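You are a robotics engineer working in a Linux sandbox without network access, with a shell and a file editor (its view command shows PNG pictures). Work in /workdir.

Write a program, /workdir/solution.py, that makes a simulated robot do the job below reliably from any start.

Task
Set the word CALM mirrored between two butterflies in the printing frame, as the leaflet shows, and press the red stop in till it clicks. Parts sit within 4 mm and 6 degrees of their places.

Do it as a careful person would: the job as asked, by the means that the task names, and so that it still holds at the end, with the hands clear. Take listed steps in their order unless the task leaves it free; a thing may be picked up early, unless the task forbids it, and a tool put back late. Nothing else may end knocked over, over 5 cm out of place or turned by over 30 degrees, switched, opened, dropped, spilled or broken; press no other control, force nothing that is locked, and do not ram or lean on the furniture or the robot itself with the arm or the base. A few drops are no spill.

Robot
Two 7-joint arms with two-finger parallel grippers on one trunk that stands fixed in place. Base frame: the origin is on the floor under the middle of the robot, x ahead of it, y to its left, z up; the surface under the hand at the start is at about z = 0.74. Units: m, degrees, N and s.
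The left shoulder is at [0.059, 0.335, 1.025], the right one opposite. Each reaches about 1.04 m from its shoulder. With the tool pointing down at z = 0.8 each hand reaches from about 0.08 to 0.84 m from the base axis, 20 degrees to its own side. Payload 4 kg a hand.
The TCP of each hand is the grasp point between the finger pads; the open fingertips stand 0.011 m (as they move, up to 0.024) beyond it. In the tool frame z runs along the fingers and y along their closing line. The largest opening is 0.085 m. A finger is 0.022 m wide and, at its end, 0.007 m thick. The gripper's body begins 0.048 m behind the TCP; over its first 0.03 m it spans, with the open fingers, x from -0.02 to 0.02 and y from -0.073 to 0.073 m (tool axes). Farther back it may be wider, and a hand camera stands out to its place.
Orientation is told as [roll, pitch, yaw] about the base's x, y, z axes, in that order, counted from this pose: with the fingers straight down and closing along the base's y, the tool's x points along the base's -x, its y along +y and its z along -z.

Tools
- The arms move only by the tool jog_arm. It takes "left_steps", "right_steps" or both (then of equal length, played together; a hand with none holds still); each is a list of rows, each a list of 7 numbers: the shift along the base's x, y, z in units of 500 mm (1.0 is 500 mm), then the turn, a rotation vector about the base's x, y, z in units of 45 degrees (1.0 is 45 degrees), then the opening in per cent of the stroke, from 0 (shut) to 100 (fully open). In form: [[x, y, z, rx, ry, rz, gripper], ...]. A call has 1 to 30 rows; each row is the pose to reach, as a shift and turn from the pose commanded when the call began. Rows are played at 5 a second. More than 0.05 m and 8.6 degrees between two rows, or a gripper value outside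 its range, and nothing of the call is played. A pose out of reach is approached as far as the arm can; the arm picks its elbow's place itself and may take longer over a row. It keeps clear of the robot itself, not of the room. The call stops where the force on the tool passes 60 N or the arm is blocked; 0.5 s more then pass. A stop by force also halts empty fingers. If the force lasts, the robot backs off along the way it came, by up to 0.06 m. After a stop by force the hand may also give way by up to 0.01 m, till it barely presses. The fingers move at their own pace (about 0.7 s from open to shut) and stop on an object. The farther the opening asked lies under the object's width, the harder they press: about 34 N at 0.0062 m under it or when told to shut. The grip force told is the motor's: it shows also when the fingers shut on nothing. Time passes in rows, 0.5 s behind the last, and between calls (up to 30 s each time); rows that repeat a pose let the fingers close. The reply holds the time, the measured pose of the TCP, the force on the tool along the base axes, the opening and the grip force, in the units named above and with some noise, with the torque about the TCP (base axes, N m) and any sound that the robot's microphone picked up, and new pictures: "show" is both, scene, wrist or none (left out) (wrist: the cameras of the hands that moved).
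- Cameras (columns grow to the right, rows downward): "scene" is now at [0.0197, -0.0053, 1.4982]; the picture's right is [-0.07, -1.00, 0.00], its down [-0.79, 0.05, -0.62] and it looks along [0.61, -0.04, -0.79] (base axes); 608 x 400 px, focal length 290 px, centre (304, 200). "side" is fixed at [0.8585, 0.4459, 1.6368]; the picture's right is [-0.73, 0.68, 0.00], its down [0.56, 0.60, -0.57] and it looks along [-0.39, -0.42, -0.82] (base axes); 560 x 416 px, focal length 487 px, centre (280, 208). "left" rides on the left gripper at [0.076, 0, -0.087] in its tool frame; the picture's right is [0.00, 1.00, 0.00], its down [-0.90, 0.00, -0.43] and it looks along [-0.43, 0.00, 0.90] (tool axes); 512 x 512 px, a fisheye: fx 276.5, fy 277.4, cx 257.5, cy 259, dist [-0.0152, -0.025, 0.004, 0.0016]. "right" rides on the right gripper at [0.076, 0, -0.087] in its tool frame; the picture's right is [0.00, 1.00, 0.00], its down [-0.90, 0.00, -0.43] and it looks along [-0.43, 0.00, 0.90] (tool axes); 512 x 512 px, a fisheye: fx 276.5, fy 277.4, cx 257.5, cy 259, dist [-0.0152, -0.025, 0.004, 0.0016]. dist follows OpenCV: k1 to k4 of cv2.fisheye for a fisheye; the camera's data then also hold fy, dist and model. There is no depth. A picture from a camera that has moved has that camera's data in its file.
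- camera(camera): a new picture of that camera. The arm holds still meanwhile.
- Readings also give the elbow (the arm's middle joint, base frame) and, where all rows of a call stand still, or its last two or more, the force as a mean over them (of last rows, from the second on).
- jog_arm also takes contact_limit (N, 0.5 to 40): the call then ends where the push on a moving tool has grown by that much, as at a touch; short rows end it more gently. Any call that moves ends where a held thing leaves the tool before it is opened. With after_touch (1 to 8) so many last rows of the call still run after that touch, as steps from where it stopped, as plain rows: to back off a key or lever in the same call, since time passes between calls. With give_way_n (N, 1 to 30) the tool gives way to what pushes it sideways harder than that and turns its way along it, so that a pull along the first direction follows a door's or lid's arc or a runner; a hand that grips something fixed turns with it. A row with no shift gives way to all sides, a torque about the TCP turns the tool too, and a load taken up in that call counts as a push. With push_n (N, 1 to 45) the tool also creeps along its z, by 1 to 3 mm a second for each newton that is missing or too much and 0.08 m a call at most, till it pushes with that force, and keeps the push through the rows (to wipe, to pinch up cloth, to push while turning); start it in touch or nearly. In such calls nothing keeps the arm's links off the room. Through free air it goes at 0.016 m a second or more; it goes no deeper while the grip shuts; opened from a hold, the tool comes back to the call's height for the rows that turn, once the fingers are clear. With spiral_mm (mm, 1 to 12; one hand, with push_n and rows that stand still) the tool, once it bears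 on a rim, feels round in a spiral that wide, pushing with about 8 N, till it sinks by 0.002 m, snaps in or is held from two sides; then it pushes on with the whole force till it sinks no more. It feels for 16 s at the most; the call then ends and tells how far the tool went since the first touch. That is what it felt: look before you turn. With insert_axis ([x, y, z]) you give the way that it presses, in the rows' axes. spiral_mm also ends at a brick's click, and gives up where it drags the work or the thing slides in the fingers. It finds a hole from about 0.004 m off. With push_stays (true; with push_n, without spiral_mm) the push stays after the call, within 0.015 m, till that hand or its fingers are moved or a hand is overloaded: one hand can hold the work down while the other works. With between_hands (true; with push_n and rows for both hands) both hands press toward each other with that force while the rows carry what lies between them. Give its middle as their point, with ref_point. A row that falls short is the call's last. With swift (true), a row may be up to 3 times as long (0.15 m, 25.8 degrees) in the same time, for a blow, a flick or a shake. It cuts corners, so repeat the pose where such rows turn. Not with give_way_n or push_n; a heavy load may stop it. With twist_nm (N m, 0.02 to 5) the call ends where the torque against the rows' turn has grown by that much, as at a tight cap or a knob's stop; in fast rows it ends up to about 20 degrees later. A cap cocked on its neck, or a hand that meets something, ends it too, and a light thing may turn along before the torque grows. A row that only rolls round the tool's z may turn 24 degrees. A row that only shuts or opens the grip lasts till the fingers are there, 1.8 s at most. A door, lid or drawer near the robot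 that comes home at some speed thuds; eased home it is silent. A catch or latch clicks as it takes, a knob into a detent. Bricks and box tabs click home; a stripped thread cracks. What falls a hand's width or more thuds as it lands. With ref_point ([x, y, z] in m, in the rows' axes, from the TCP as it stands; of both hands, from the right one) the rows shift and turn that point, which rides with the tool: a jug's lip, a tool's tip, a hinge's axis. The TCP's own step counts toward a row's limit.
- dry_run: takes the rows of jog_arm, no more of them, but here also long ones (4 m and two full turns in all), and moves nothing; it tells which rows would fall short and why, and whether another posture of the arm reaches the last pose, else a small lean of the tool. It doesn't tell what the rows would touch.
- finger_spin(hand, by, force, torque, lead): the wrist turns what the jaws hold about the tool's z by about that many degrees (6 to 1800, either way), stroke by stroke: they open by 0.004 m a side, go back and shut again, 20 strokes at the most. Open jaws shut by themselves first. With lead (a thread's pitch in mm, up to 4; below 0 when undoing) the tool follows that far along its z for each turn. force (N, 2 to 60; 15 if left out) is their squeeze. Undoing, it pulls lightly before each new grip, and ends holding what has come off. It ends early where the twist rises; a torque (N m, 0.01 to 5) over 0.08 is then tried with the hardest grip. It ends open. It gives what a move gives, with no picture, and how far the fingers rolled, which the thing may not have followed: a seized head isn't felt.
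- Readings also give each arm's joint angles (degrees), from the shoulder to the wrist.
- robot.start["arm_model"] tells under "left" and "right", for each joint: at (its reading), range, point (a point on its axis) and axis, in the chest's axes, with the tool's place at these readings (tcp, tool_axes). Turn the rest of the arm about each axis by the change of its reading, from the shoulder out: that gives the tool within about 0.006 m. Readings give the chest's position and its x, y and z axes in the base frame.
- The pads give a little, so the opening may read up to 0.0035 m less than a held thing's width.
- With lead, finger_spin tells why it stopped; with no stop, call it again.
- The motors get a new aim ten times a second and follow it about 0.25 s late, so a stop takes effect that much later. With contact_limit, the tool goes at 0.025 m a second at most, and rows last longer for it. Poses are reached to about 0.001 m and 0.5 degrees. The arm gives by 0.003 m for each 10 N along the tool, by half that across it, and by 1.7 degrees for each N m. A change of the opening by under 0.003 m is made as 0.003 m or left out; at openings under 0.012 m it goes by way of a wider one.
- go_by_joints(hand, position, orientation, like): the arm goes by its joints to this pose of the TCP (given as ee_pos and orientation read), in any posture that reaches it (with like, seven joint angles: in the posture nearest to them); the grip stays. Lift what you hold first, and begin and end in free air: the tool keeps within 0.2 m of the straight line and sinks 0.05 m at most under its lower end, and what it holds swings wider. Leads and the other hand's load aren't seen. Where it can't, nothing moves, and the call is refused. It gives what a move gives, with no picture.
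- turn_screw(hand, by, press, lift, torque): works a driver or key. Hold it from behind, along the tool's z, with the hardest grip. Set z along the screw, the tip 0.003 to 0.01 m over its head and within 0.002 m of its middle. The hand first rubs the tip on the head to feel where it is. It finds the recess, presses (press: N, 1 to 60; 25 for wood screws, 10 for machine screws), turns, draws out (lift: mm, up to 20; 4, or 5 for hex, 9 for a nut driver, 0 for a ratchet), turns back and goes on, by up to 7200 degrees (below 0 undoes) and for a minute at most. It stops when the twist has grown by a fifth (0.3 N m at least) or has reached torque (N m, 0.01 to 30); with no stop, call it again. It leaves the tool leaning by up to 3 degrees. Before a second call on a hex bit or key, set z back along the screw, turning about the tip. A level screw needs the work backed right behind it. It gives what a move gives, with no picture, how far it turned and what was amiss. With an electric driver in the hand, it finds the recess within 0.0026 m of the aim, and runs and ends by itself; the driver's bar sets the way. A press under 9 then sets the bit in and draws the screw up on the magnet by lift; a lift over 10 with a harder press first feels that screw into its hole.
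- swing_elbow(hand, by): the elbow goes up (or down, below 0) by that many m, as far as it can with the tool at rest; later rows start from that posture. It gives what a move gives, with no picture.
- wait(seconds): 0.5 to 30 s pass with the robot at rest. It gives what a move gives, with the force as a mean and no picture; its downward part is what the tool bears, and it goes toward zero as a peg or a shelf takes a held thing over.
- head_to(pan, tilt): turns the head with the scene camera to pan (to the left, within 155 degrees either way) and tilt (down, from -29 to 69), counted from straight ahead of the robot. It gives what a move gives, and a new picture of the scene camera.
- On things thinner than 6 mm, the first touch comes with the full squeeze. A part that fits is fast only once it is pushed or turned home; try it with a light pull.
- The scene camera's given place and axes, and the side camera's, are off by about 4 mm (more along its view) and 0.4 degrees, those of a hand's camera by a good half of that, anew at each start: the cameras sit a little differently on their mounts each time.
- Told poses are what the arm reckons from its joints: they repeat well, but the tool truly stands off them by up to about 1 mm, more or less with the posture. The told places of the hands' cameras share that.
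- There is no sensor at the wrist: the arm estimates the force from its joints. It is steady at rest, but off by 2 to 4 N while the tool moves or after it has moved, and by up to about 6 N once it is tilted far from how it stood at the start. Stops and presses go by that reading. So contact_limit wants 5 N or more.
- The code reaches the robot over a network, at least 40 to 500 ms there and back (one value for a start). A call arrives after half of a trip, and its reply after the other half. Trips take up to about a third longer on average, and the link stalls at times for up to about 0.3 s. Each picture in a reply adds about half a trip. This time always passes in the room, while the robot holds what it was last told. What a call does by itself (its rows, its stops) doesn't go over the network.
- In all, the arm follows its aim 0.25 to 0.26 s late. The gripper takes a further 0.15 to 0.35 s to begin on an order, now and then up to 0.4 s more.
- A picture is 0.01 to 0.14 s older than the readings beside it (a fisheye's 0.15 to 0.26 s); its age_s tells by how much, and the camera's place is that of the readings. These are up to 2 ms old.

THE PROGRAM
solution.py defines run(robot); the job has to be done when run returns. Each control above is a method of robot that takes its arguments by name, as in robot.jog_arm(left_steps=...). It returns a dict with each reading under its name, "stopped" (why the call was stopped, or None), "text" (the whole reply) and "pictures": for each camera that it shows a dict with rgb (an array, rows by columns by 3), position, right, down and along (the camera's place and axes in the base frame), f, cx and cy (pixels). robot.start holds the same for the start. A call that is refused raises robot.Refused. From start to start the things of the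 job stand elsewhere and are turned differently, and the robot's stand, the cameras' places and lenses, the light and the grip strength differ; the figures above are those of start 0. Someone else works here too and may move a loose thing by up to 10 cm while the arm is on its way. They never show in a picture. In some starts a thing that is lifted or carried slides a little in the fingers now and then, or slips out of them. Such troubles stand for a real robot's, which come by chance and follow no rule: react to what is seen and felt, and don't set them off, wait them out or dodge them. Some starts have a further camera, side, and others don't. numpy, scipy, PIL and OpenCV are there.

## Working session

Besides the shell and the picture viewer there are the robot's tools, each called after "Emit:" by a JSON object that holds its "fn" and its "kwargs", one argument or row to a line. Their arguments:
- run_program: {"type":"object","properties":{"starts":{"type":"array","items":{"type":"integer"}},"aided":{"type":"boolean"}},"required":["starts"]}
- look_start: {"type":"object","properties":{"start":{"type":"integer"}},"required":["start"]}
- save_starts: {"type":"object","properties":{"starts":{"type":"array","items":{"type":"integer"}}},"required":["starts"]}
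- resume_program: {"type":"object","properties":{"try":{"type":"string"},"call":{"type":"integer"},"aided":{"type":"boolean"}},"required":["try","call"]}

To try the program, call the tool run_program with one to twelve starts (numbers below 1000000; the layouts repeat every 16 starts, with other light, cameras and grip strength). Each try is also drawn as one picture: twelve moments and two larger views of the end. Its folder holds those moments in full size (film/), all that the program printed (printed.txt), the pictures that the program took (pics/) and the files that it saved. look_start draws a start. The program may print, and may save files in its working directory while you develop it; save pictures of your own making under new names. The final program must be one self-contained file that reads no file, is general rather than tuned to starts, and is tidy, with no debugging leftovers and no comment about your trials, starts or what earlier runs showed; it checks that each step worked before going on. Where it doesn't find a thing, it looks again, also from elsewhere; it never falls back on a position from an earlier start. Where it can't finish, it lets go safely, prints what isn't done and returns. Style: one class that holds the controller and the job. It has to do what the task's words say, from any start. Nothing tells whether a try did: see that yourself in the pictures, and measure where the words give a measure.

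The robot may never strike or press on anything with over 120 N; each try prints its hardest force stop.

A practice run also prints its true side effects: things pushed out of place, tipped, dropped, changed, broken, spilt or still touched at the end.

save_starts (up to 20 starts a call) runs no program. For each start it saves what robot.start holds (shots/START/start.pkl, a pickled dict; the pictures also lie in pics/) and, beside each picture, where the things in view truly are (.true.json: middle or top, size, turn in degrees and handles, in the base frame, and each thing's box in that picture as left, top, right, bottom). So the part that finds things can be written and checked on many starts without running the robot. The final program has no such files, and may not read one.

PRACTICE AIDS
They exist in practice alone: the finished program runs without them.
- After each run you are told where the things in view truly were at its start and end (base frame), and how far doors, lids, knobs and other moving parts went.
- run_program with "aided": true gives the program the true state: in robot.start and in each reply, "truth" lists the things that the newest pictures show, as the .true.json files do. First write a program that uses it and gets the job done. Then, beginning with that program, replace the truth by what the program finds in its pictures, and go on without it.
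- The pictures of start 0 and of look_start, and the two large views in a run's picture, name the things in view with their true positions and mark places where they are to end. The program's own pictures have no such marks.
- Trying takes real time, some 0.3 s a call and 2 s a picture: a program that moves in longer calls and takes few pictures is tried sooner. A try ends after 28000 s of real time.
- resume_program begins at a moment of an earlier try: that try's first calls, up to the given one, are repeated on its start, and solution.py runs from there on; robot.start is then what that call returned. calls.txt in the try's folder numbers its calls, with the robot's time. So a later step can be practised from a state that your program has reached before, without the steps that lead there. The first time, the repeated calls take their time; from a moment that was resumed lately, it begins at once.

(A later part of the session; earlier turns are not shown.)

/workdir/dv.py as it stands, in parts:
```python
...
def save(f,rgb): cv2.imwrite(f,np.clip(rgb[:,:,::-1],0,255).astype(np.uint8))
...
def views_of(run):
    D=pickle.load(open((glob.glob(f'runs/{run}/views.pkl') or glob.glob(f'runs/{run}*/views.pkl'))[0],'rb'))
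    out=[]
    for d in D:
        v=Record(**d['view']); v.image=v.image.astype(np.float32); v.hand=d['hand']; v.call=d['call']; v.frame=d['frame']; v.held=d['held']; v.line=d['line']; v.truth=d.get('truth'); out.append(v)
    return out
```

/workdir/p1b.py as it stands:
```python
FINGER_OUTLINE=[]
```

Emit:
{"fn": "run_program", "kwargs": {
  "starts": [1,14,3,6,7,8,9,10,13],
  "aided": true
}}

```text
start 1: the program ran to its end; ended at 775 s after 401 calls; force stops 0; side effects: none; picture: runs/020_start1/film.png
truly, at the start (base frame, m): printing frame middle [0.674, -0.058, 0.75], turned 131.0 degrees; butterfly ornament middle [0.755, 0.245, 0.752], turned 83.0 degrees; letter m block middle [0.6, 0.344, 0.752], turned 155.0 degrees; letter l block middle [0.573, -0.4, 0.758], turned 117.0 degrees; letter a block middle [0.522, 0.247, 0.758], turned 100.0 degrees; letter c block middle [0.748, -0.368, 0.756], turned 136.0 degrees; butterfly ornament middle [0.522, -0.453, 0.756], turned 79.0 degrees; end stop middle [0.652, -0.47, 0.754], turned -97.0 degrees; type board middle [0.613, 0.2, 0.743], turned -95.0 degrees; letter e block middle [0.665, 0.215, 0.758], turned -100.0 degrees; sorts board middle [0.63, -0.354, 0.743], turned -101.0 degrees
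truly, at the end (base frame, m): printing frame middle [0.674, -0.058, 0.75], turned 131.0 degrees; butterfly ornament middle [0.636, -0.014, 0.762], turned 131.0 degrees; letter m block middle [0.704, -0.092, 0.762], turned 131.0 degrees; letter l block middle [0.687, -0.073, 0.762], turned 131.0 degrees; letter a block middle [0.671, -0.055, 0.762], turned 131.0 degrees; letter c block middle [0.655, -0.036, 0.762], turned 131.0 degrees; butterfly ornament middle [0.725, -0.116, 0.762], turned 131.0 degrees; end stop middle [0.618, 0.006, 0.762], turned -49.0 degrees; sorts board middle [0.63, -0.354, 0.743], turned -101.0 degrees; type board middle [0.613, 0.2, 0.743], turned -95.0 degrees; letter p block middle [0.68, -0.389, 0.758], turned -97.0 degrees; letter e block middle [0.665, 0.215, 0.758], turned -100.0 degrees
Trying again: the butterfly isn't where it was.
Trying again: the stop doesn't click this way up.
The line is set and the stop has clicked.
time [775.3, 401] cpu 60

start 14: the program ran to its end; ended at 803 s after 370 calls; force stops 0; side effects: none; picture: runs/020_start14/film.png
truly, at the start (base frame, m): printing frame middle [0.63, -0.07, 0.75], turned -86.0 degrees; butterfly ornament middle [0.609, 0.137, 0.758], turned -160.0 degrees; letter m block middle [0.52, 0.14, 0.758], turned 81.0 degrees; letter l block middle [0.634, -0.338, 0.758], turned 17.0 degrees; letter a block middle [0.59, 0.312, 0.758], turned -49.0 degrees; letter c block middle [0.579, -0.228, 0.752], turned 82.0 degrees; butterfly ornament middle [0.524, -0.358, 0.758], turned 36.0 degrees; end stop middle [0.57, -0.486, 0.751], turned -89.0 degrees; sorts board middle [0.575, -0.362, 0.743], turned -89.0 degrees; letter p block middle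 [0.63, -0.387, 0.758], turned -85.0 degrees; wood type leaflet middle [0.842, -0.126, 0.873], turned -89.0 degrees; type board middle [0.582, 0.236, 0.743], turned -97.0 degrees; letter e block middle [0.634, 0.249, 0.758], turned -102.0 degrees
truly, at the end (base frame, m): printing frame middle [0.63, -0.07, 0.75], turned -86.0 degrees; butterfly ornament middle [0.626, 0.007, 0.762], turned -86.0 degrees; letter m block middle [0.628, -0.025, 0.762], turned -86.0 degrees; letter l block middle [0.629, -0.051, 0.762], turned -86.0 degrees; letter a block middle [0.631, -0.074, 0.762], turned -86.0 degrees; letter c block middle [0.366, -0.083, 0.752], turned 143.0 degrees; butterfly ornament middle [0.524, -0.358, 0.758], turned 36.0 degrees; end stop middle [0.57, -0.486, 0.751], turned -89.0 degrees; sorts board middle [0.575, -0.362, 0.743], turned -89.0 degrees; type board middle [0.582, 0.236, 0.743], turned -97.0 degrees; letter p block middle [0.63, -0.387, 0.758], turned -85.0 degrees; letter e block middle [0.634, 0.249, 0.758], turned -102.0 degrees
Trying again: the A slipped out of the fingers.
Trying again: the C slipped out of the fingers.
Trying again: the fingers didn't close on the C.
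Trying again: the fingers didn't close on the C.
Trying again: the fingers didn't close on the C.
Trying again: the fingers didn't close on the C.
Trying again: the fingers didn't close on the C.
Trying again: the fingers didn't close on the C.
Trying again: the fingers didn't close on the C.
Not done: the C couldn't be set. Still to be set: C, butterfly, stop.
time [802.7, 370] cpu 113

start 3: the program ran to its end; ended at 454 s after 230 calls; force stops 0; side effects: none; picture: runs/020_start3/film.png
truly, at the start (base frame, m): printing frame middle [0.657, 0.018, 0.75], turned -2.0 degrees; butterfly ornament middle [0.619, 0.201, 0.758], turned 56.0 degrees; letter m block middle [0.652, 0.359, 0.758], turned -103.0 degrees; letter l block middle [0.76, -0.27, 0.758], turned 166.0 degrees; letter a block middle [0.712, 0.166, 0.758], turned 103.0 degrees; letter c block middle [0.59, -0.379, 0.758], turned -34.0 degrees; butterfly ornament middle [0.583, -0.253, 0.758], turned 12.0 degrees; end stop middle [0.631, -0.44, 0.757], turned -89.0 degrees; sorts board middle [0.679, -0.358, 0.743], turned -89.0 degrees; letter p block middle [0.735, -0.382, 0.758], turned -85.0 degrees; type board middle [0.697, 0.25, 0.743], turned -95.0 degrees; letter e block middle [0.748, 0.265, 0.758], turned -100.0 degrees
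truly, at the end (base frame, m): printing frame middle [0.657, 0.018, 0.75], turned -2.0 degrees; butterfly ornament middle [0.58, 0.021, 0.762], turned -2.0 degrees; letter m block middle [0.613, 0.019, 0.762], turned -2.0 degrees; letter l block middle [0.638, 0.019, 0.762], turned -2.0 degrees; letter a block middle [0.661, 0.018, 0.762], turned -2.0 degrees; letter c block middle [0.687, 0.018, 0.762], turned -2.0 degrees; butterfly ornament middle [0.716, 0.017, 0.762], turned -2.0 degrees; end stop middle [0.743, 0.016, 0.762], turned 178.0 degrees; sorts board middle [0.679, -0.358, 0.743], turned -89.0 degrees; type board middle [0.697, 0.25, 0.743], turned -95.0 degrees; letter p block middle [0.735, -0.382, 0.758], turned -85.0 degrees
The line is set and the stop has clicked.
time [454.3, 230] cpu 50

start 6: the program ran to its end; ended at 566 s after 298 calls; force stops 0; side effects: none; picture: runs/020_start6/film.png
truly, at the start (base frame, m): printing frame middle [0.608, -0.191, 0.75], turned 133.0 degrees; butterfly ornament middle [0.705, 0.022, 0.758], turned 139.0 degrees; letter m block middle [0.591, 0.151, 0.758], turned -110.0 degrees; letter l block middle [0.557, -0.351, 0.756], turned -12.0 degrees; letter a block middle [0.533, 0.231, 0.758], turned 179.0 degrees; letter c block middle [0.575, -0.453, 0.758], turned -7.0 degrees; butterfly ornament middle [0.683, -0.552, 0.758], turned 139.0 degrees; end stop middle [0.608, -0.563, 0.754], turned -164.0 degrees; sorts board middle [0.642, -0.47, 0.743], turned -90.0 degrees; letter p block middle [0.697, -0.495, 0.758], turned -86.0 degrees; type board middle [0.628, 0.118, 0.743], turned -92.0 degrees; letter e block middle [0.679, 0.136, 0.758], turned -97.0 degrees
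truly, at the end (base frame, m): printing frame middle [0.608, -0.191, 0.75], turned 133.0 degrees; butterfly ornament middle [0.661, -0.247, 0.762], turned 133.0 degrees; letter m block middle [0.639, -0.224, 0.762], turned 133.0 degrees; letter l block middle [0.621, -0.205, 0.762], turned 133.0 degrees; letter a block middle [0.605, -0.188, 0.762], turned 133.0 degrees; letter c block middle [0.588, -0.169, 0.762], turned 133.0 degrees; butterfly ornament middle [0.568, -0.148, 0.762], turned 133.0 degrees; end stop middle [0.549, -0.129, 0.762], turned -47.0 degrees; sorts board middle [0.642, -0.47, 0.743], turned -90.0 degrees; letter p block middle [0.697, -0.495, 0.758], turned -86.0 degrees; type board middle [0.628, 0.118, 0.743], turned -92.0 degrees; letter e block middle [0.679, 0.136, 0.758], turned -97.0 degrees
The line is set and the stop has clicked.
time [565.9, 298] cpu 44

start 7: the program ran to its end; ended at 478 s after 257 calls; force stops 0; side effects: none; picture: runs/020_start7/film.png
truly, at the start (base frame, m): printing frame middle [0.601, -0.011, 0.75], turned -72.0 degrees; butterfly ornament middle [0.601, 0.379, 0.758], turned 32.0 degrees; letter m block middle [0.657, 0.208, 0.758], turned -108.0 degrees; letter l block middle [0.543, -0.337, 0.758], turned -60.0 degrees; letter a block middle [0.473, 0.2, 0.754], turned 6.0 degrees; letter c block middle [0.64, -0.224, 0.758], turned 111.0 degrees; butterfly ornament middle [0.504, -0.414, 0.756], turned 116.0 degrees; end stop middle [0.605, -0.44, 0.754], turned -92.0 degrees; type board middle [0.591, 0.281, 0.743], turned -86.0 degrees; letter e block middle [0.639, 0.305, 0.758], turned -91.0 degrees; sorts board middle [0.617, -0.335, 0.743], turned -86.0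 degrees; letter p block middle [0.674, -0.356, 0.758], turned -82.0 degrees
truly, at the end (base frame, m): printing frame middle [0.601, -0.01, 0.75], turned -72.0 degrees; butterfly ornament middle [0.577, 0.063, 0.762], turned -72.0 degrees; letter m block middle [0.587, 0.032, 0.762], turned -72.0 degrees; letter l block middle [0.594, 0.008, 0.762], turned -72.0 degrees; letter a block middle [0.602, -0.014, 0.762], turned -72.0 degrees; letter c block middle [0.61, -0.038, 0.762], turned -72.0 degrees; butterfly ornament middle [0.619, -0.066, 0.762], turned -72.0 degrees; end stop middle [0.627, -0.092, 0.762], turned 108.0 degrees; type board middle [0.591, 0.281, 0.743], turned -86.0 degrees; sorts board middle [0.617, -0.335, 0.743], turned -86.0 degrees; letter e block middle [0.639, 0.305, 0.758], turned -91.0 degrees; letter p block middle [0.674, -0.356, 0.758], turned -82.0 degrees
The line is set and the stop has clicked.
time [477.5, 257] cpu 46

start 8: the program ran to its end; ended at 410 s after 204 calls; force stops 0; side effects: none; picture: runs/020_start8/film.png
truly, at the start (base frame, m): printing frame middle [0.655, -0.079, 0.75], turned -136.0 degrees; butterfly ornament middle [0.679, 0.166, 0.758], turned -156.0 degrees; letter m block middle [0.574, 0.39, 0.757], turned 45.0 degrees; letter l block middle [0.524, -0.379, 0.755], turned 34.0 degrees; letter a block middle [0.638, 0.395, 0.755], turned 99.0 degrees; letter c block middle [0.544, -0.308, 0.758], turned 107.0 degrees; butterfly ornament middle [0.718, -0.312, 0.758], turned 170.0 degrees; end stop middle [0.633, -0.41, 0.754], turned 22.0 degrees; type board middle [0.629, 0.272, 0.743], turned -94.0 degrees; letter e block middle [0.68, 0.288, 0.758],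 turned -99.0 degrees; sorts board middle [0.644, -0.33, 0.743], turned -91.0 degrees
truly, at the end (base frame, m): printing frame middle [0.655, -0.079, 0.75], turned -136.0 degrees; butterfly ornament middle [0.711, -0.025, 0.762], turned -136.0 degrees; letter m block middle [0.687, -0.048, 0.762], turned -136.0 degrees; letter l block middle [0.669, -0.066, 0.762], turned -136.0 degrees; letter a block middle [0.638, 0.395, 0.755], turned 99.0 degrees; letter c block middle [0.544, -0.308, 0.758], turned 107.0 degrees; butterfly ornament middle [0.718, -0.312, 0.758], turned 170.0 degrees; end stop middle [0.633, -0.41, 0.754], turned 23.0 degrees; type board middle [0.629, 0.272, 0.743], turned -94.0 degrees; sorts board middle [0.644, -0.33, 0.743], turned -91.0 degrees; letter e block middle [0.68, 0.288, 0.758], turned -99.0 degrees; letter p block middle [0.699, -0.356, 0.758], turned -87.0 degrees
Trying again: the left hand didn't get where it was sent.
Trying again: the left hand didn't get where it was sent.
Trying again: the left hand didn't get where it was sent.
Trying again: the left hand didn't get where it was sent.
Trying again: the fingers met something on their way round the A.
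Trying again: the left hand didn't get where it was sent.
Trying again: the left hand didn't get where it was sent.
Trying again: the fingers met something on their way round the A.
Not done: the A couldn't be set. Still to be set: A, C, butterfly, stop.
time [410.3, 204] cpu 56

start 9: the program ran to its end; ended at 476 s after 244 calls; force stops 0; side effects: none; picture: runs/020_start9/film.png
truly, at the start (base frame, m): printing frame middle [0.645, 0.011, 0.75], turned 116.0 degrees; butterfly ornament middle [0.562, 0.22, 0.758], turned 108.0 degrees; letter m block middle [0.758, 0.166, 0.752], turned 25.0 degrees; letter l block middle [0.546, -0.358, 0.758], turned -87.0 degrees; letter a block middle [0.657, 0.389, 0.758], turned -135.0 degrees; letter c block middle [0.677, -0.274, 0.758], turned 11.0 degrees; butterfly ornament middle [0.616, -0.296, 0.758], turned 57.0 degrees; end stop middle [0.589, -0.406, 0.757], turned -79.0 degrees; type board middle [0.636, 0.292, 0.743], turned -90.0 degrees; letter e block middle [0.686, 0.312, 0.758], turned -95.0 degrees; sorts board middle [0.623, -0.318, 0.743], turned -79.0 degrees; letter p block middle [0.681, -0.331, 0.758], turned -75.0 degrees; wood type leaflet middle [0.905, 0.104, 0.873], turned -91.0 degrees
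truly, at the end (base frame, m): printing frame middle [0.646, 0.01, 0.75], turned 116.0 degrees; butterfly ornament middle [0.62, 0.064, 0.762], turned 116.0 degrees; letter m block middle [0.665, -0.03, 0.762], turned 116.0 degrees; letter l block middle [0.654, -0.007, 0.762], turned 116.0 degrees; letter a block middle [0.644, 0.014, 0.762], turned 116.0 degrees; letter c block middle [0.633, 0.037, 0.762], turned 116.0 degrees; butterfly ornament middle [0.679, -0.059, 0.762], turned 116.0 degrees; end stop middle [0.608, 0.088, 0.762], turned -64.0 degrees; sorts board middle [0.623, -0.318, 0.743], turned -79.0 degrees; type board middle [0.636, 0.292, 0.743], turned -90.0 degrees; letter p block middle [0.681, -0.331, 0.758], turned -75.0 degrees; letter e block middle [0.686, 0.312, 0.758], turned -95.0 degrees
The line is set and the stop has clicked.
time [475.8, 244] cpu 46

start 10: the program ran to its end; ended at 740 s after 357 calls; force stops 0; side effects: none; picture: runs/020_start10/film.png
truly, at the start (base frame, m): printing frame middle [0.585, -0.086, 0.75], turned 56.0 degrees; butterfly ornament middle [0.685, 0.246, 0.758], turned -90.0 degrees; letter m block middle [0.558, 0.209, 0.758], turned 87.0 degrees; letter l block middle [0.618, -0.47, 0.758], turned -43.0 degrees; letter a block middle [0.468, 0.295, 0.756], turned -170.0 degrees; letter c block middle [0.625, -0.282, 0.758], turned 173.0 degrees; butterfly ornament middle [0.568, -0.271, 0.758], turned -60.0 degrees; end stop middle [0.486, -0.466, 0.754], turned -97.0 degrees; type board middle [0.587, 0.24, 0.743], turned -88.0 degrees; letter e block middle [0.636, 0.261, 0.758], turned -93.0 degrees; sorts board middle [0.574, -0.368, 0.743], turned -96.0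 degrees; letter p block middle [0.626, -0.399, 0.758], turned -92.0 degrees
truly, at the end (base frame, m): printing frame middle [0.585, -0.087, 0.75], turned 56.0 degrees; butterfly ornament middle [0.619, -0.038, 0.762], turned 55.0 degrees; letter m block middle [0.56, -0.124, 0.762], turned 56.0 degrees; letter l block middle [0.574, -0.102, 0.762], turned 55.0 degrees; letter a block middle [0.588, -0.083, 0.762], turned 55.0 degrees; letter c block middle [0.602, -0.062, 0.762], turned 55.0 degrees; butterfly ornament middle [0.542, -0.15, 0.762], turned 56.0 degrees; end stop middle [0.634, -0.016, 0.762], turned 56.0 degrees; sorts board middle [0.574, -0.368, 0.743], turned -96.0 degrees; letter p block middle [0.626, -0.399, 0.758], turned -92.0 degrees; type board middle [0.587, 0.24, 0.743], turned -88.0 degrees; letter e block middle [0.637, 0.261, 0.758], turned -93.0 degrees
Trying again: the stop slipped out of the fingers.
Trying again: the stop slipped out of the fingers.
The line is set and the stop has clicked.
time [739.8, 357] cpu 80

start 13: the program ran to its end; ended at 538 s after 274 calls; force stops 0; side effects: none; picture: runs/020_start13/film.png
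truly, at the start (base frame, m): printing frame middle [0.609, -0.038, 0.75], turned -111.0 degrees; butterfly ornament middle [0.676, 0.178, 0.758], turned -114.0 degrees; letter m block middle [0.624, 0.261, 0.758], turned 53.0 degrees; letter l block middle [0.551, -0.338, 0.758], turned -7.0 degrees; letter a block middle [0.614, 0.352, 0.758], turned 100.0 degrees; letter c block middle [0.641, -0.354, 0.758], turned -68.0 degrees; butterfly ornament middle [0.545, -0.217, 0.758], turned 104.0 degrees; end stop middle [0.605, -0.431, 0.751], turned -116.0 degrees; sorts board middle [0.64, -0.308, 0.743], turned -91.0 degrees; type board middle [0.641, 0.271, 0.743], turned -85.0 degrees; letter p block middle [0.694, -0.334, 0.758], turned -87.0 degrees; letter e block middle [0.689, 0.295, 0.758], turned -90.0 degrees; wood type leaflet middle [0.884, -0.114, 0.873], turned -94.0 degrees
truly, at the end (base frame, m): printing frame middle [0.61, -0.037, 0.75], turned -111.0 degrees; butterfly ornament middle [0.637, 0.035, 0.762], turned -111.0 degrees; letter m block middle [0.625, 0.005, 0.762], turned -111.0 degrees; letter l block middle [0.616, -0.019, 0.762], turned -111.0 degrees; letter a block middle [0.608, -0.041, 0.762], turned -111.0 degrees; letter c block middle [0.599, -0.065, 0.762], turned -111.0 degrees; butterfly ornament middle [0.589, -0.092, 0.762], turned -111.0 degrees; end stop middle [0.579, -0.117, 0.762], turned 69.0 degrees; sorts board middle [0.64, -0.308, 0.743], turned -91.0 degrees; type board middle [0.641, 0.271, 0.743], turned -85.0 degrees; letter p block middle [0.694, -0.334, 0.758], turned -87.0 degrees; letter e block middle [0.689, 0.295, 0.758], turned -90.0 degrees
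Trying again: the C slipped out of the fingers.
The line is set and the stop has clicked.
time [537.9, 274] cpu 44
```

```bash
cd /workdir; grep -v "   \. \|snap\|dry\|^   \|frame" runs/020_start14/log.txt | cut -c1-190 | awk '/===== C/{f=1} f' | head -60
```

```text
[159 320s] ===== C 319.500
[164 332s]   found ['C 0.74 [ 578.66 -229.42  751.72] yaw -64.5 tilt 91', 'E 0.64 [ 578.4  -229.81  752.54] yaw -110.4 tilt 92']
[164 332s]   found ['L 0.34 [ 650.89 -260.69  751.88] yaw 118.9 tilt 84', 'P 0.34 [ 651.65 -264.02  751.31] yaw -89.5 tilt 175']
[166 337s]   found ['C 0.73 [ 578.63 -229.39  751.76] yaw -76.8 tilt 91', 'E 0.62 [ 578.56 -229.6   752.55] yaw -91.5 tilt 92']
[168 342s]   found ['C 0.75 [ 578.7  -229.28  751.7 ] yaw -51.8 tilt 90', 'E 0.62 [ 578.68 -229.48  752.42] yaw -81.2 tilt 91']
[170 348s]   found ['C 0.73 [ 578.74 -229.23  751.55] yaw 7.0 tilt 90', 'E 0.59 [ 578.92 -229.34  752.28] yaw -28.8 tilt 91']
[173 358s]   found ['C 0.80* [ 578.8  -229.35  751.76] yaw -6.5 tilt 90']
[173 358s] inspected C 0.80* [ 578.8  -229.35  751.76] yaw -6.5 tilt 90 (array([ 0.  , -0.04, -0.01]), array([0.05, 0.02, 0.01]), np.float64(2.6025640964508057))
[174 358s] plan right False 1.167 0.048 grip [-0. -1. -0.] [ 0.87  0.   -0.5 ] [-18.37   0.    15.22] [ 0.4  -0.02  0.75] [0. 0. 1.]
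[178 364s] last look C 0.86* [ 578.48 -229.62  751.56] yaw -135.2 tilt 90 [-0.31 -0.27 -0.2 ]
[181 370s] gripped [-0.07 -0.    1.25] 30.100
[183 376s] TROUBLE the C slipped out of the fingers
[185 380s] ===== C 379.600
[189 389s]   found ['E 0.26 [399.7  -46.61 753.18] yaw -66.5 tilt 85', 'A 0.22 [399.26 -48.97 749.99] yaw 6.1 tilt 19']
[189 389s]   found ['C 0.52 [365.85 -89.59 751.27] yaw -116.4 tilt 91', 'M 0.52 [365.16 -91.55 748.17] yaw 3.9 tilt 83']
[189 389s]   found ['L 0.18 [397.17 -48.73 756.57] yaw 3.7 tilt 97', 'P 0.18 [397.16 -57.31 762.47] yaw -91.7 tilt 92']
[189 389s] inspected None None
[193 401s]   found ['C 0.57 [366.04 -89.25 750.88] yaw 109.8 tilt 88', 'P 0.56 [365.98 -89.35 750.22] yaw 110.1 tilt 88']
[195 406s]   found ['C 0.60 [365.86 -89.11 751.32] yaw 116.9 tilt 89', 'P 0.57 [365.81 -89.34 750.49] yaw 98.9 tilt 88']
[197 411s]   found ['C 0.60 [365.89 -89.03 751.36] yaw 111.6 tilt 89', 'E 0.55 [365.93 -88.95 752.11] yaw 141.1 tilt 89']
[199 417s]   found ['C 0.78* [366.04 -88.9  751.38] yaw -44.4 tilt 89', 'E 0.56 [366.   -88.58 752.12] yaw 32.0 tilt 91']
[199 417s] inspected C 0.78* [366.04 -88.9  751.38] yaw -44.4 tilt 90 None
[204 432s] plan right False 10.556 0.038 grip [0. 0. 1.] [1. 0. 0.] [-18.18   0.     0.  ] [ 0.4  -0.02  0.75] [-1.  0.  0.]
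[209 442s] last look C 0.54 [366.62 -89.05 752.09] yaw 172.2 tilt 90 [ 0.59 -0.15  0.71]
[212 447s] TROUBLE the fingers didn't close on the C
[214 451s] ===== C 450.600
[219 462s]   found ['C 0.56 [364.68 -88.17 751.34] yaw -63.2 tilt 88', 'P 0.55 [364.6  -88.27 750.6 ] yaw 110.5 tilt 87']
[221 466s]   found ['C 0.59 [364.42 -87.98 751.64] yaw 107.9 tilt 89', 'P 0.57 [364.41 -88.22 750.77] yaw 98.1 tilt 88']
[223 472s]   found ['C 0.58 [364.53 -87.88 751.62] yaw 115.7 tilt 89', 'E 0.55 [364.6  -87.69 752.31] yaw -172.9 tilt 90']
[225 477s]   found ['C 0.80* [364.57 -87.83 751.39] yaw -35.7 tilt 90', 'E 0.55 [364.56 -87.54 752.13] yaw 39.2 tilt 91']
[225 477s] inspected C 0.80* [364.57 -87.83 751.39] yaw -35.7 tilt 90 None
[230 492s] plan right False 10.556 0.038 grip [0. 0. 1.] [1. 0. 0.] [-18.18   0.     0.  ] [ 0.4  -0.02  0.75] [-1.  0.  0.]
[235 502s] last look C 0.54 [365.26 -87.95 752.16] yaw 142.0 tilt 90 [ 0.69 -0.12  0.77]
[238 508s] TROUBLE the fingers didn't close on the C
[240 511s] ===== C 511.400
[245 523s]   found ['C 0.58 [364.63 -87.11 750.69] yaw -63.8 tilt 88', 'P 0.57 [364.56 -87.23 749.93] yaw 109.8 tilt 88']
[247 527s]   found ['C 0.57 [364.33 -86.83 751.19] yaw -56.3 tilt 89', 'P 0.56 [364.33 -87.09 750.25] yaw 105.8 tilt 88']
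[249 532s]   found ['C 0.56 [364.38 -86.62 751.23] yaw 121.0 tilt 89', 'E 0.53 [364.41 -86.44 751.9 ] yaw -153.4 tilt 90']
[251 536s]   found ['C 0.81* [364.63 -86.38 751.46] yaw -47.0 tilt 89', 'E 0.57 [364.58 -86.12 752.13] yaw 41.2 tilt 91']
[251 536s] inspected C 0.81* [364.63 -86.38 751.46] yaw -47.0 tilt 90 None
[256 550s] plan right False 10.556 0.038 grip [0. 0. 1.] [1. 0. 0.] [-18.18   0.     0.  ] [ 0.4  -0.02  0.75] [-1.  0.  0.]
[261 560s] last look C 0.53 [365.37 -86.45 752.52] yaw 143.5 tilt 90 [ 0.74 -0.08  1.06]
[264 566s] TROUBLE the fingers didn't close on the C
[266 569s] ===== C 568.700
[271 580s]   found ['C 0.59 [364.94 -85.41 751.1 ] yaw 117.6 tilt 88', 'P 0.58 [364.89 -85.53 750.31] yaw 111.7 tilt 88']
[273 584s]   found ['C 0.61 [364.74 -85.29 751.43] yaw -66.0 tilt 89', 'P 0.59 [364.75 -85.5  750.57] yaw 104.2 tilt 88']
[275 589s]   found ['C 0.58 [364.79 -85.19 751.38] yaw -71.7 tilt 89', 'E 0.55 [364.87 -85.04 752.08] yaw 179.5 tilt 90']
[277 594s]   found ['C 0.81* [364.96 -85.   751.46] yaw -70.1 tilt 89']
[277 594s] inspected C 0.81* [364.96 -85.   751.46] yaw -70.1 tilt 90 None
[282 606s] plan right False 10.556 0.038 grip [0. 0. 1.] [1. 0. 0.] [-18.18   0.     0.  ] [ 0.4  -0.02  0.75] [-1.  0.  0.]
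[287 616s] last look C 0.55 [365.53 -85.21 752.47] yaw 146.3 tilt 90 [ 0.57 -0.21  1.01]
[290 622s] TROUBLE the fingers didn't close on the C
[292 625s] ===== C 624.700
[297 636s]   found ['C 0.58 [365.63 -84.04 750.86] yaw -62.3 tilt 88', 'P 0.57 [365.56 -84.15 750.09] yaw 111.9 tilt 87']
[299 640s]   found ['C 0.58 [365.25 -83.78 751.66] yaw 141.4 tilt 90', 'P 0.55 [365.32 -84.1  750.77] yaw 110.5 tilt 88']
[301 645s]   found ['C 0.57 [365.36 -83.66 751.69] yaw 140.8 tilt 89', 'E 0.54 [365.39 -83.51 752.24] yaw -134.5 tilt 91']
[303 650s]   found ['C 0.78* [365.57 -83.59 751.58] yaw -9.0 tilt 90', 'E 0.56 [365.48 -83.27 752.37] yaw 47.5 tilt 91']
[303 650s] inspected C 0.78* [365.57 -83.59 751.58] yaw -9.0 tilt 90 None
[308 664s] plan right False 10.556 0.038 grip [0. 0. 1.] [1. 0. 0.] [-18.18   0.     0.  ] [ 0.4  -0.02  0.75] [-1.  0.  0.]
[313 673s] last look C 0.54 [365.93 -83.72 752.73] yaw 148.8 tilt 90 [ 0.37 -0.13  1.15]
```

```bash
cd /workdir && grep -v "snap\|^   \|frame\|found" runs/020_start8/log.txt | cut -c1-260 | awk '/===== A/{f=1} f' | head -50
```

```text
[116 252s] ===== A 252.400
[117 257s]    . r 20  [ 380.7 -358.4  999.9] [0.1 0.4 0. ] F [ 0.7  0.6 -0.3] gap 85.3 q [108  34  77 144]  
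[118 258s]    . r 1  [ 380.8 -358.4  999.9] [0.1 0.4 0. ] F [ 0.8  0.6 -0.3] gap 85.3 q [108  34  77 144]  
[119 261s]    . l 12  [638.4 396.6 832.6] [ 0.1  0.1 26.6] F [-1.8  0.8 -0.4] gap 85.3 q [ 72  42  68 133]  
[121 265s]    . l 16  [638.3 397.  832.7] [  0.    0.  116.5] F [-0.7  1.8  1. ] gap 85.3 q [72 24 62 54]  
[122 265s] inspected A 0.83* [638.55 395.52 753.26] yaw 99.0 tilt 17 (array([-0.  , -0.02, -0.01]), array([0.03, 0.05, 0.01]), np.float64(63.43495178222657))
[123 265s] dry left every row is in reach
[123 265s] plan left True 2.748 0.048 grip [0. 1. 0.] [-0.34  0.   -0.94] [ 8.25  0.   25.86] [ 0.65 -0.08  0.76] [-0. -0.  1.]
[124 269s]    . l 11  [581.3 439.8 822.8] [ 0.3 37.3 99.3] F [-1.8  0.4 -0.4] gap 48.3 q [77 10 62 98]  
[126 271s]    . l 6  [632.2 437.6 820.6] [ 0.4 37.2 99.2] F [-1.5  0.6  0.5] gap 48.3 q [65 10 67 97] stopped in row 5 (left hand): the arm was blocked; the commanded pose is now the measured one the left wrist leant on something, up to 26 N | stops so far: 1 
[126 271s] TROUBLE the left hand didn't get where it was sent
[127 273s]    . l 2  [632.2 437.8 820.8] [ 0.4 37.2 99.2] F [-1.7  0.9  0.4] gap 60.5 q [65 10 67 97]  stops so far: 1
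[128 274s]    . l 5  [630.9 450.  852.7] [ 0.3 37.2 99.2] F [-1.7 -0.7 -1.3] gap 60.5 q [62 10 71 97]  stops so far: 1
[128 274s] ===== A 274.400
[129 279s]    . l 18  [638.7 395.5 833.6] [-0.1  0.2 26.5] F [-0.2  0.4 -0.5] gap 85.3 q [ 72  42  69 133]  stops so far: 1
[131 283s]    . l 16  [638.9 395.2 833.7] [ -0.1   0.1 116.3] F [-0.9  0.6 -0.4] gap 85.3 q [72 25 62 53]  stops so far: 1
[132 283s] inspected A 0.83* [638.43 395.52 752.88] yaw 99.1 tilt 18 (array([-0.01, -0.02, -0.01]), array([0.04, 0.05, 0.01]), np.float64(56.30990219116211))
[133 283s] dry left every row is in reach
[133 283s] plan left True 2.748 0.048 grip [0. 1. 0.] [-0.34  0.   -0.94] [ 8.25  0.   25.86] [ 0.65 -0.08  0.76] [-0. -0.  1.]
[134 287s]    . l 11  [580.6 439.  822.7] [ 0.2 37.7 99.2] F [-1.1  0.8 -0.2] gap 48.3 q [77 12 62 97]  stops so far: 1
[136 289s]    . l 6  [629.3 437.8 826.6] [ 0.2 37.7 99.2] F [-1.7 -0.5  0.3] gap 48.3 q [65 11 67 96] stopped in row 5 (left hand): the arm was blocked; the commanded pose is now the measured one the left wrist leant on something, up to 19 N | stops so far: 2 
[136 289s] TROUBLE the left hand didn't get where it was sent
[137 290s]    . l 2  [629.2 438.2 826.8] [ 0.2 37.7 99.2] F [-2.1 -0.5 -0.7] gap 60.5 q [65 11 67 96]  stops so far: 2
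[138 292s]    . l 5  [627.9 450.1 858.3] [ 0.1 37.7 99.2] F [-1.7 -1.  -0.3] gap 60.5 q [63 10 71 96]  stops so far: 2
[138 292s] ===== A 292.200
[139 297s]    . l 18  [638.4 396.  833.3] [ 0.1 -0.1 26.5] F [-1.1  0.1  0.1] gap 85.3 q [ 72  44  69 132]  stops so far: 2
[141 301s]    . l 16  [639.  395.6 833.4] [ -0.1   0.  116.4] F [-0.6  0.4 -0.3] gap 85.3 q [72 26 62 53]  stops so far: 2
[142 301s] inspected A 0.84* [638.52 395.74 752.78] yaw 98.8 tilt 17 (array([-0.  , -0.02, -0.01]), array([0.03, 0.05, 0.01]), np.float64(63.43485641479493))
[143 301s] dry left every row is in reach
[143 301s] plan left True 2.748 0.048 grip [0. 1. 0.] [-0.34  0.   -0.94] [ 8.25  0.   25.86] [ 0.65 -0.08  0.76] [-0. -0.  1.]
[144 305s]    . l 11  [581.6 440.  822.6] [-0.2 37.4 98.4] F [-2.9 -1.   0.5] gap 48.3 q [76 14 62 96]  the left wrist leant on something, up to 4 N | stops so far: 2
[146 307s]    . l 6  [634.2 434.9 813.6] [-0.1 37.5 98.2] F [-1.1  0.1  0.2] gap 48.3 q [64 14 67 96] stopped in row 6 (left hand): the arm was blocked; the commanded pose is now the measured one the left wrist leant on something, up to 27 N | stops so far: 3 
[146 307s] TROUBLE the left hand didn't get where it was sent
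[147 308s]    . l 2  [633.8 434.9 813.9] [ 0.  37.5 98.1] F [-2.3  1.  -0.1] gap 60.5 q [64 14 67 96]  stops so far: 3
[148 310s]    . l 5  [631.4 447.4 844.5] [ 0.  37.5 98.2] F [-2.4 -0.4  1.2] gap 60.5 q [62 13 71 96]  the left wrist leant on something, up to 12 N | stops so far: 3
[148 310s] ===== A 309.900
[149 314s]    . l 18  [638.  396.3 833.3] [-0.1  0.  26.5] F [-0.3  0.6  0.1] gap 85.3 q [ 72  45  69 131]  stops so far: 3
[151 319s]    . l 16  [638.  396.  833.6] [ -0.2   0.3 116.3] F [-1.2  0.4  0.6] gap 85.3 q [73 28 62 52]  stops so far: 3
[152 319s] inspected A 0.83* [638.47 395.67 752.84] yaw 99.3 tilt 17 (array([-0.  , -0.02, -0.01]), array([0.03, 0.05, 0.01]), np.float64(63.43495178222657))
[153 319s] dry left every row is in reach
[153 319s] plan left True 2.748 0.048 grip [0. 1. 0.] [-0.34  0.   -0.94] [ 8.25  0.   25.86] [ 0.65 -0.08  0.76] [-0. -0.  1.]
[154 322s]    . l 11  [581.2 439.4 823.5] [ 0.4 37.2 99.1] F [-1.7 -1.  -0.3] gap 48.3 q [76 15 63 94]  stops so far: 3
[156 324s]    . l 6  [631.5 436.5 818.9] [ 0.6 37.1 98.9] F [-1.5 -0.4  0.8] gap 48.3 q [64 15 68 94] stopped in row 5 (left hand): the arm was blocked; the commanded pose is now the measured one the left wrist leant on something, up to 27 N | stops so far: 4 
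[156 324s] TROUBLE the left hand didn't get where it was sent
[157 326s]    . l 2  [631.5 436.4 818.9] [ 0.6 37.2 98.9] F [-1.5 -0.4  0.7] gap 60.5 q [64 15 68 94]  stops so far: 4
[158 328s]    . l 5  [630.  448.9 850.2] [ 0.5 37.1 99. ] F [-1.  -1.  -0.8] gap 60.5 q [62 14 72 94]  stops so far: 4
[158 328s] ===== A 327.500
[159 332s]    . l 18  [638.4 395.7 833.8] [-0.1 -0.1 26.6] F [ 0.1  1.6 -1.1] gap 85.3 q [ 72  46  70 130]  stops so far: 4
[161 336s]    . l 16  [638.5 396.2 833.3] [  0.    0.1 116.5] F [-1.4  0.5  0.1] gap 85.3 q [72 30 63 50]  stops so far: 4
[162 336s] inspected A 0.83* [638.2  395.42 753.51] yaw 99.0 tilt 18 (array([-0.  , -0.02, -0.01]), array([0.03, 0.05, 0.01]), np.float64(63.43497848510742))
```

```bash
cd /workdir && awk '/^\[(19[9]|20[0-9]|21[0-2]) /' runs/020_start14/log.txt | cut -c1-250; ls runs/020_start8/film; cat > t35.py <<'E'
from dv import *
import sys
V=views_of(sys.argv[1]); calls=list(map(int,sys.argv[2:]))
ims=[]
for i,v in enumerate(V):
    if v.call in calls:
        im=v.image.copy().clip(0,255).astype(np.uint8); cv2.putText(im,f'{i}/{v.call}',(10,30),0,1,(255,255,255),2); ims.append(im)
n=3 if len(ims)>4 else 2
while len(ims)%n: ims.append(ims[0]*0)
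save('v/a.png',np.vstack([np.hstack(ims[i:i+n]) for i in range(0,len(ims),n)]))
E
python3 t35.py 020_start8 120 122 125 145
```

```text
[199 417s] snap 56
[199 417s]   found ['C 0.78* [366.04 -88.9  751.38] yaw -44.4 tilt 89', 'E 0.56 [366.   -88.58 752.12] yaw 32.0 tilt 91']
[199 417s] inspected C 0.78* [366.04 -88.9  751.38] yaw -44.4 tilt 90 None
[200 426s]    . r 20  [ 380.7 -267.1  932.3] [  0.    0.  -93.4] F [ 0.6  2.3 -2.9] gap 85.1 q [117   1  52  75]  
[201 430s]    . r 15  [ 379.1 -359.9  999.3] [-0.2  0.2 -0.2] F [ 0.9  3.9 -2.6] gap 85.1 q [109  10  66 174]  
[202 430s] dry left left hand would fall short: row 2 (row 2: the arm would meet the other arm; short by 0.018 m and 3.0 degrees; another posture of the arm reaches the last pose)
[203 432s]    . l 5  [379.8 359.8 999.6] [0.  0.  0.2] F [-0.1  1.4 -0.6] gap 85.1 q [109  26  71 155]  
[204 432s] dry right every row is in reach
[204 432s] plan right False 10.556 0.038 grip [0. 0. 1.] [1. 0. 0.] [-18.18   0.     0.  ] [ 0.4  -0.02  0.75] [-1.  0.  0.]
[205 438s]    . r 20  [ 370.9 -169.   852.6] [  -0.1   -0.1 -151.3] F [1.  1.3 0.8] gap 38.4 q [120  12  38 -10]  
[206 439s]    . r 6  [ 370.6 -139.4  829.3] [  -0.1    0.2 -174.9] F [1.7 1.3 0.5] gap 38.4 q [119   8  34 -34]  
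[207 439s] snap 57
[208 442s]    . r 6  [365.6 -88.9 814.4] [  -0.1    0.2 -174.9] F [1.2 2.  1.4] gap 38.4 q [116   8  34 -41]  
[209 442s] snap 58
[209 442s] last look C 0.54 [366.62 -89.05 752.09] yaw 172.2 tilt 90 [ 0.59 -0.15  0.71]
[210 444s]    . r 7 {'contact_limit': 7} [366.2 -89.2 782.1] [   0.     0.1 -175.4] F [ 0.1  1.5 -0.1] gap 38.4 q [117   9  28 -42]  
[211 446s]    . r 4 {'contact_limit': 7} [366.3 -89.4 770.3] [   0.     0.1 -175.4] F [2.7 1.4 0. ] gap 38.4 q [117   9  26 -42]  
[212 447s]    . r 2  [366.2 -89.  770.5] [   0.     0.1 -175.4] F [2.8 1.6 0.1] gap 23.2 q [117   9  26 -42]  
[212 447s] TROUBLE the fingers didn't close on the C
00_0s.png
01_15s.png
02_50s.png
03_89s.png
04_115s.png
05_136s.png
06_174s.png
07_211s.png
08_248s.png
09_297s.png
10_350s.png
11_410s.png
```

View /workdir/v/a.png

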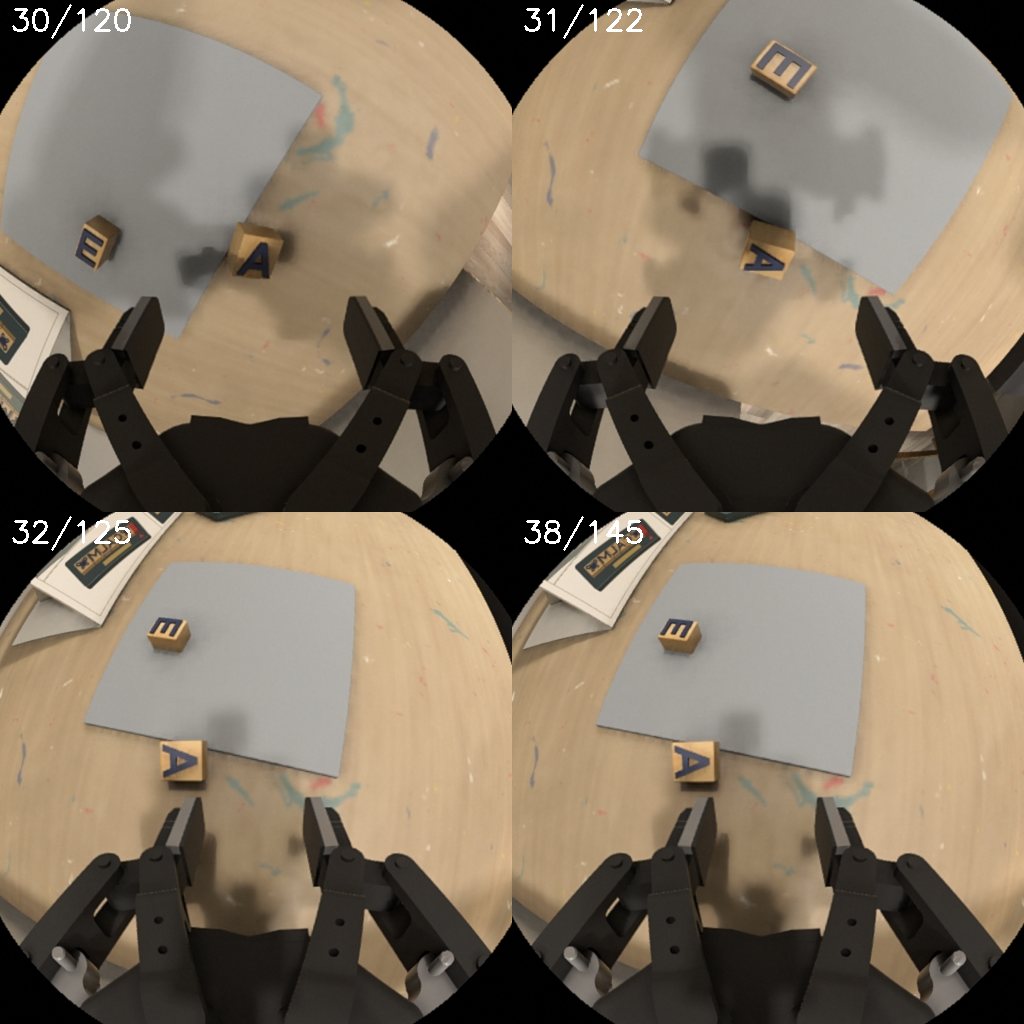

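View /workdir/runs/020_start8/film.png

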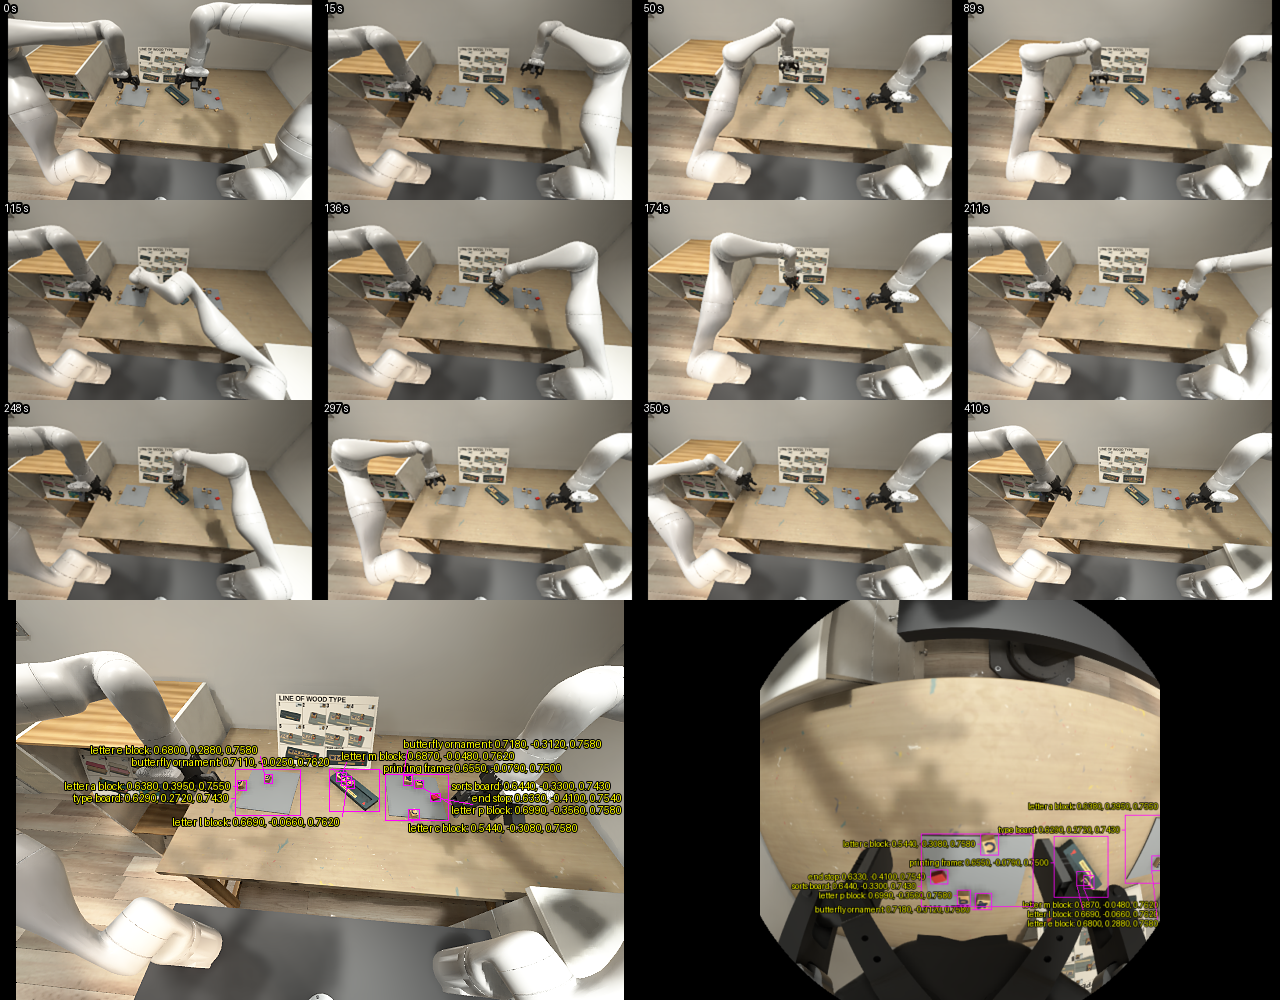

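```bash
cd /workdir && ls shots shots/0 shots/0/pics | head -50 | tr '\n' ' '; python3 - <<'E'
import cv2,glob,numpy as np
ims=[]
for s in range(16):
    im=cv2.imread(glob.glob(f'shots/{s}/pics/*scene.png')[0]); im=cv2.resize(im,(456,300),interpolation=cv2.INTER_AREA); cv2.putText(im,str(s),(5,25),0,0.9,(0,0,255),2); ims.append(im)
cv2.imwrite('v/a.png',np.vstack([np.hstack(ims[i:i+4]) for i in range(0,16,4)]))
E
```

```text
shots: 0 1 10 11 12 13 14 15 2 3 4 5 6 7 8 9  shots/0: pics start.pkl  shots/0/pics: 000_left.json 000_left.png 000_left.true.json 000_right.json 000_right.png 000_right.true.json 000_scene.json 000_scene.png 000_scene.true.json 000_side.json 000_side.png 000_side.true.json 
```

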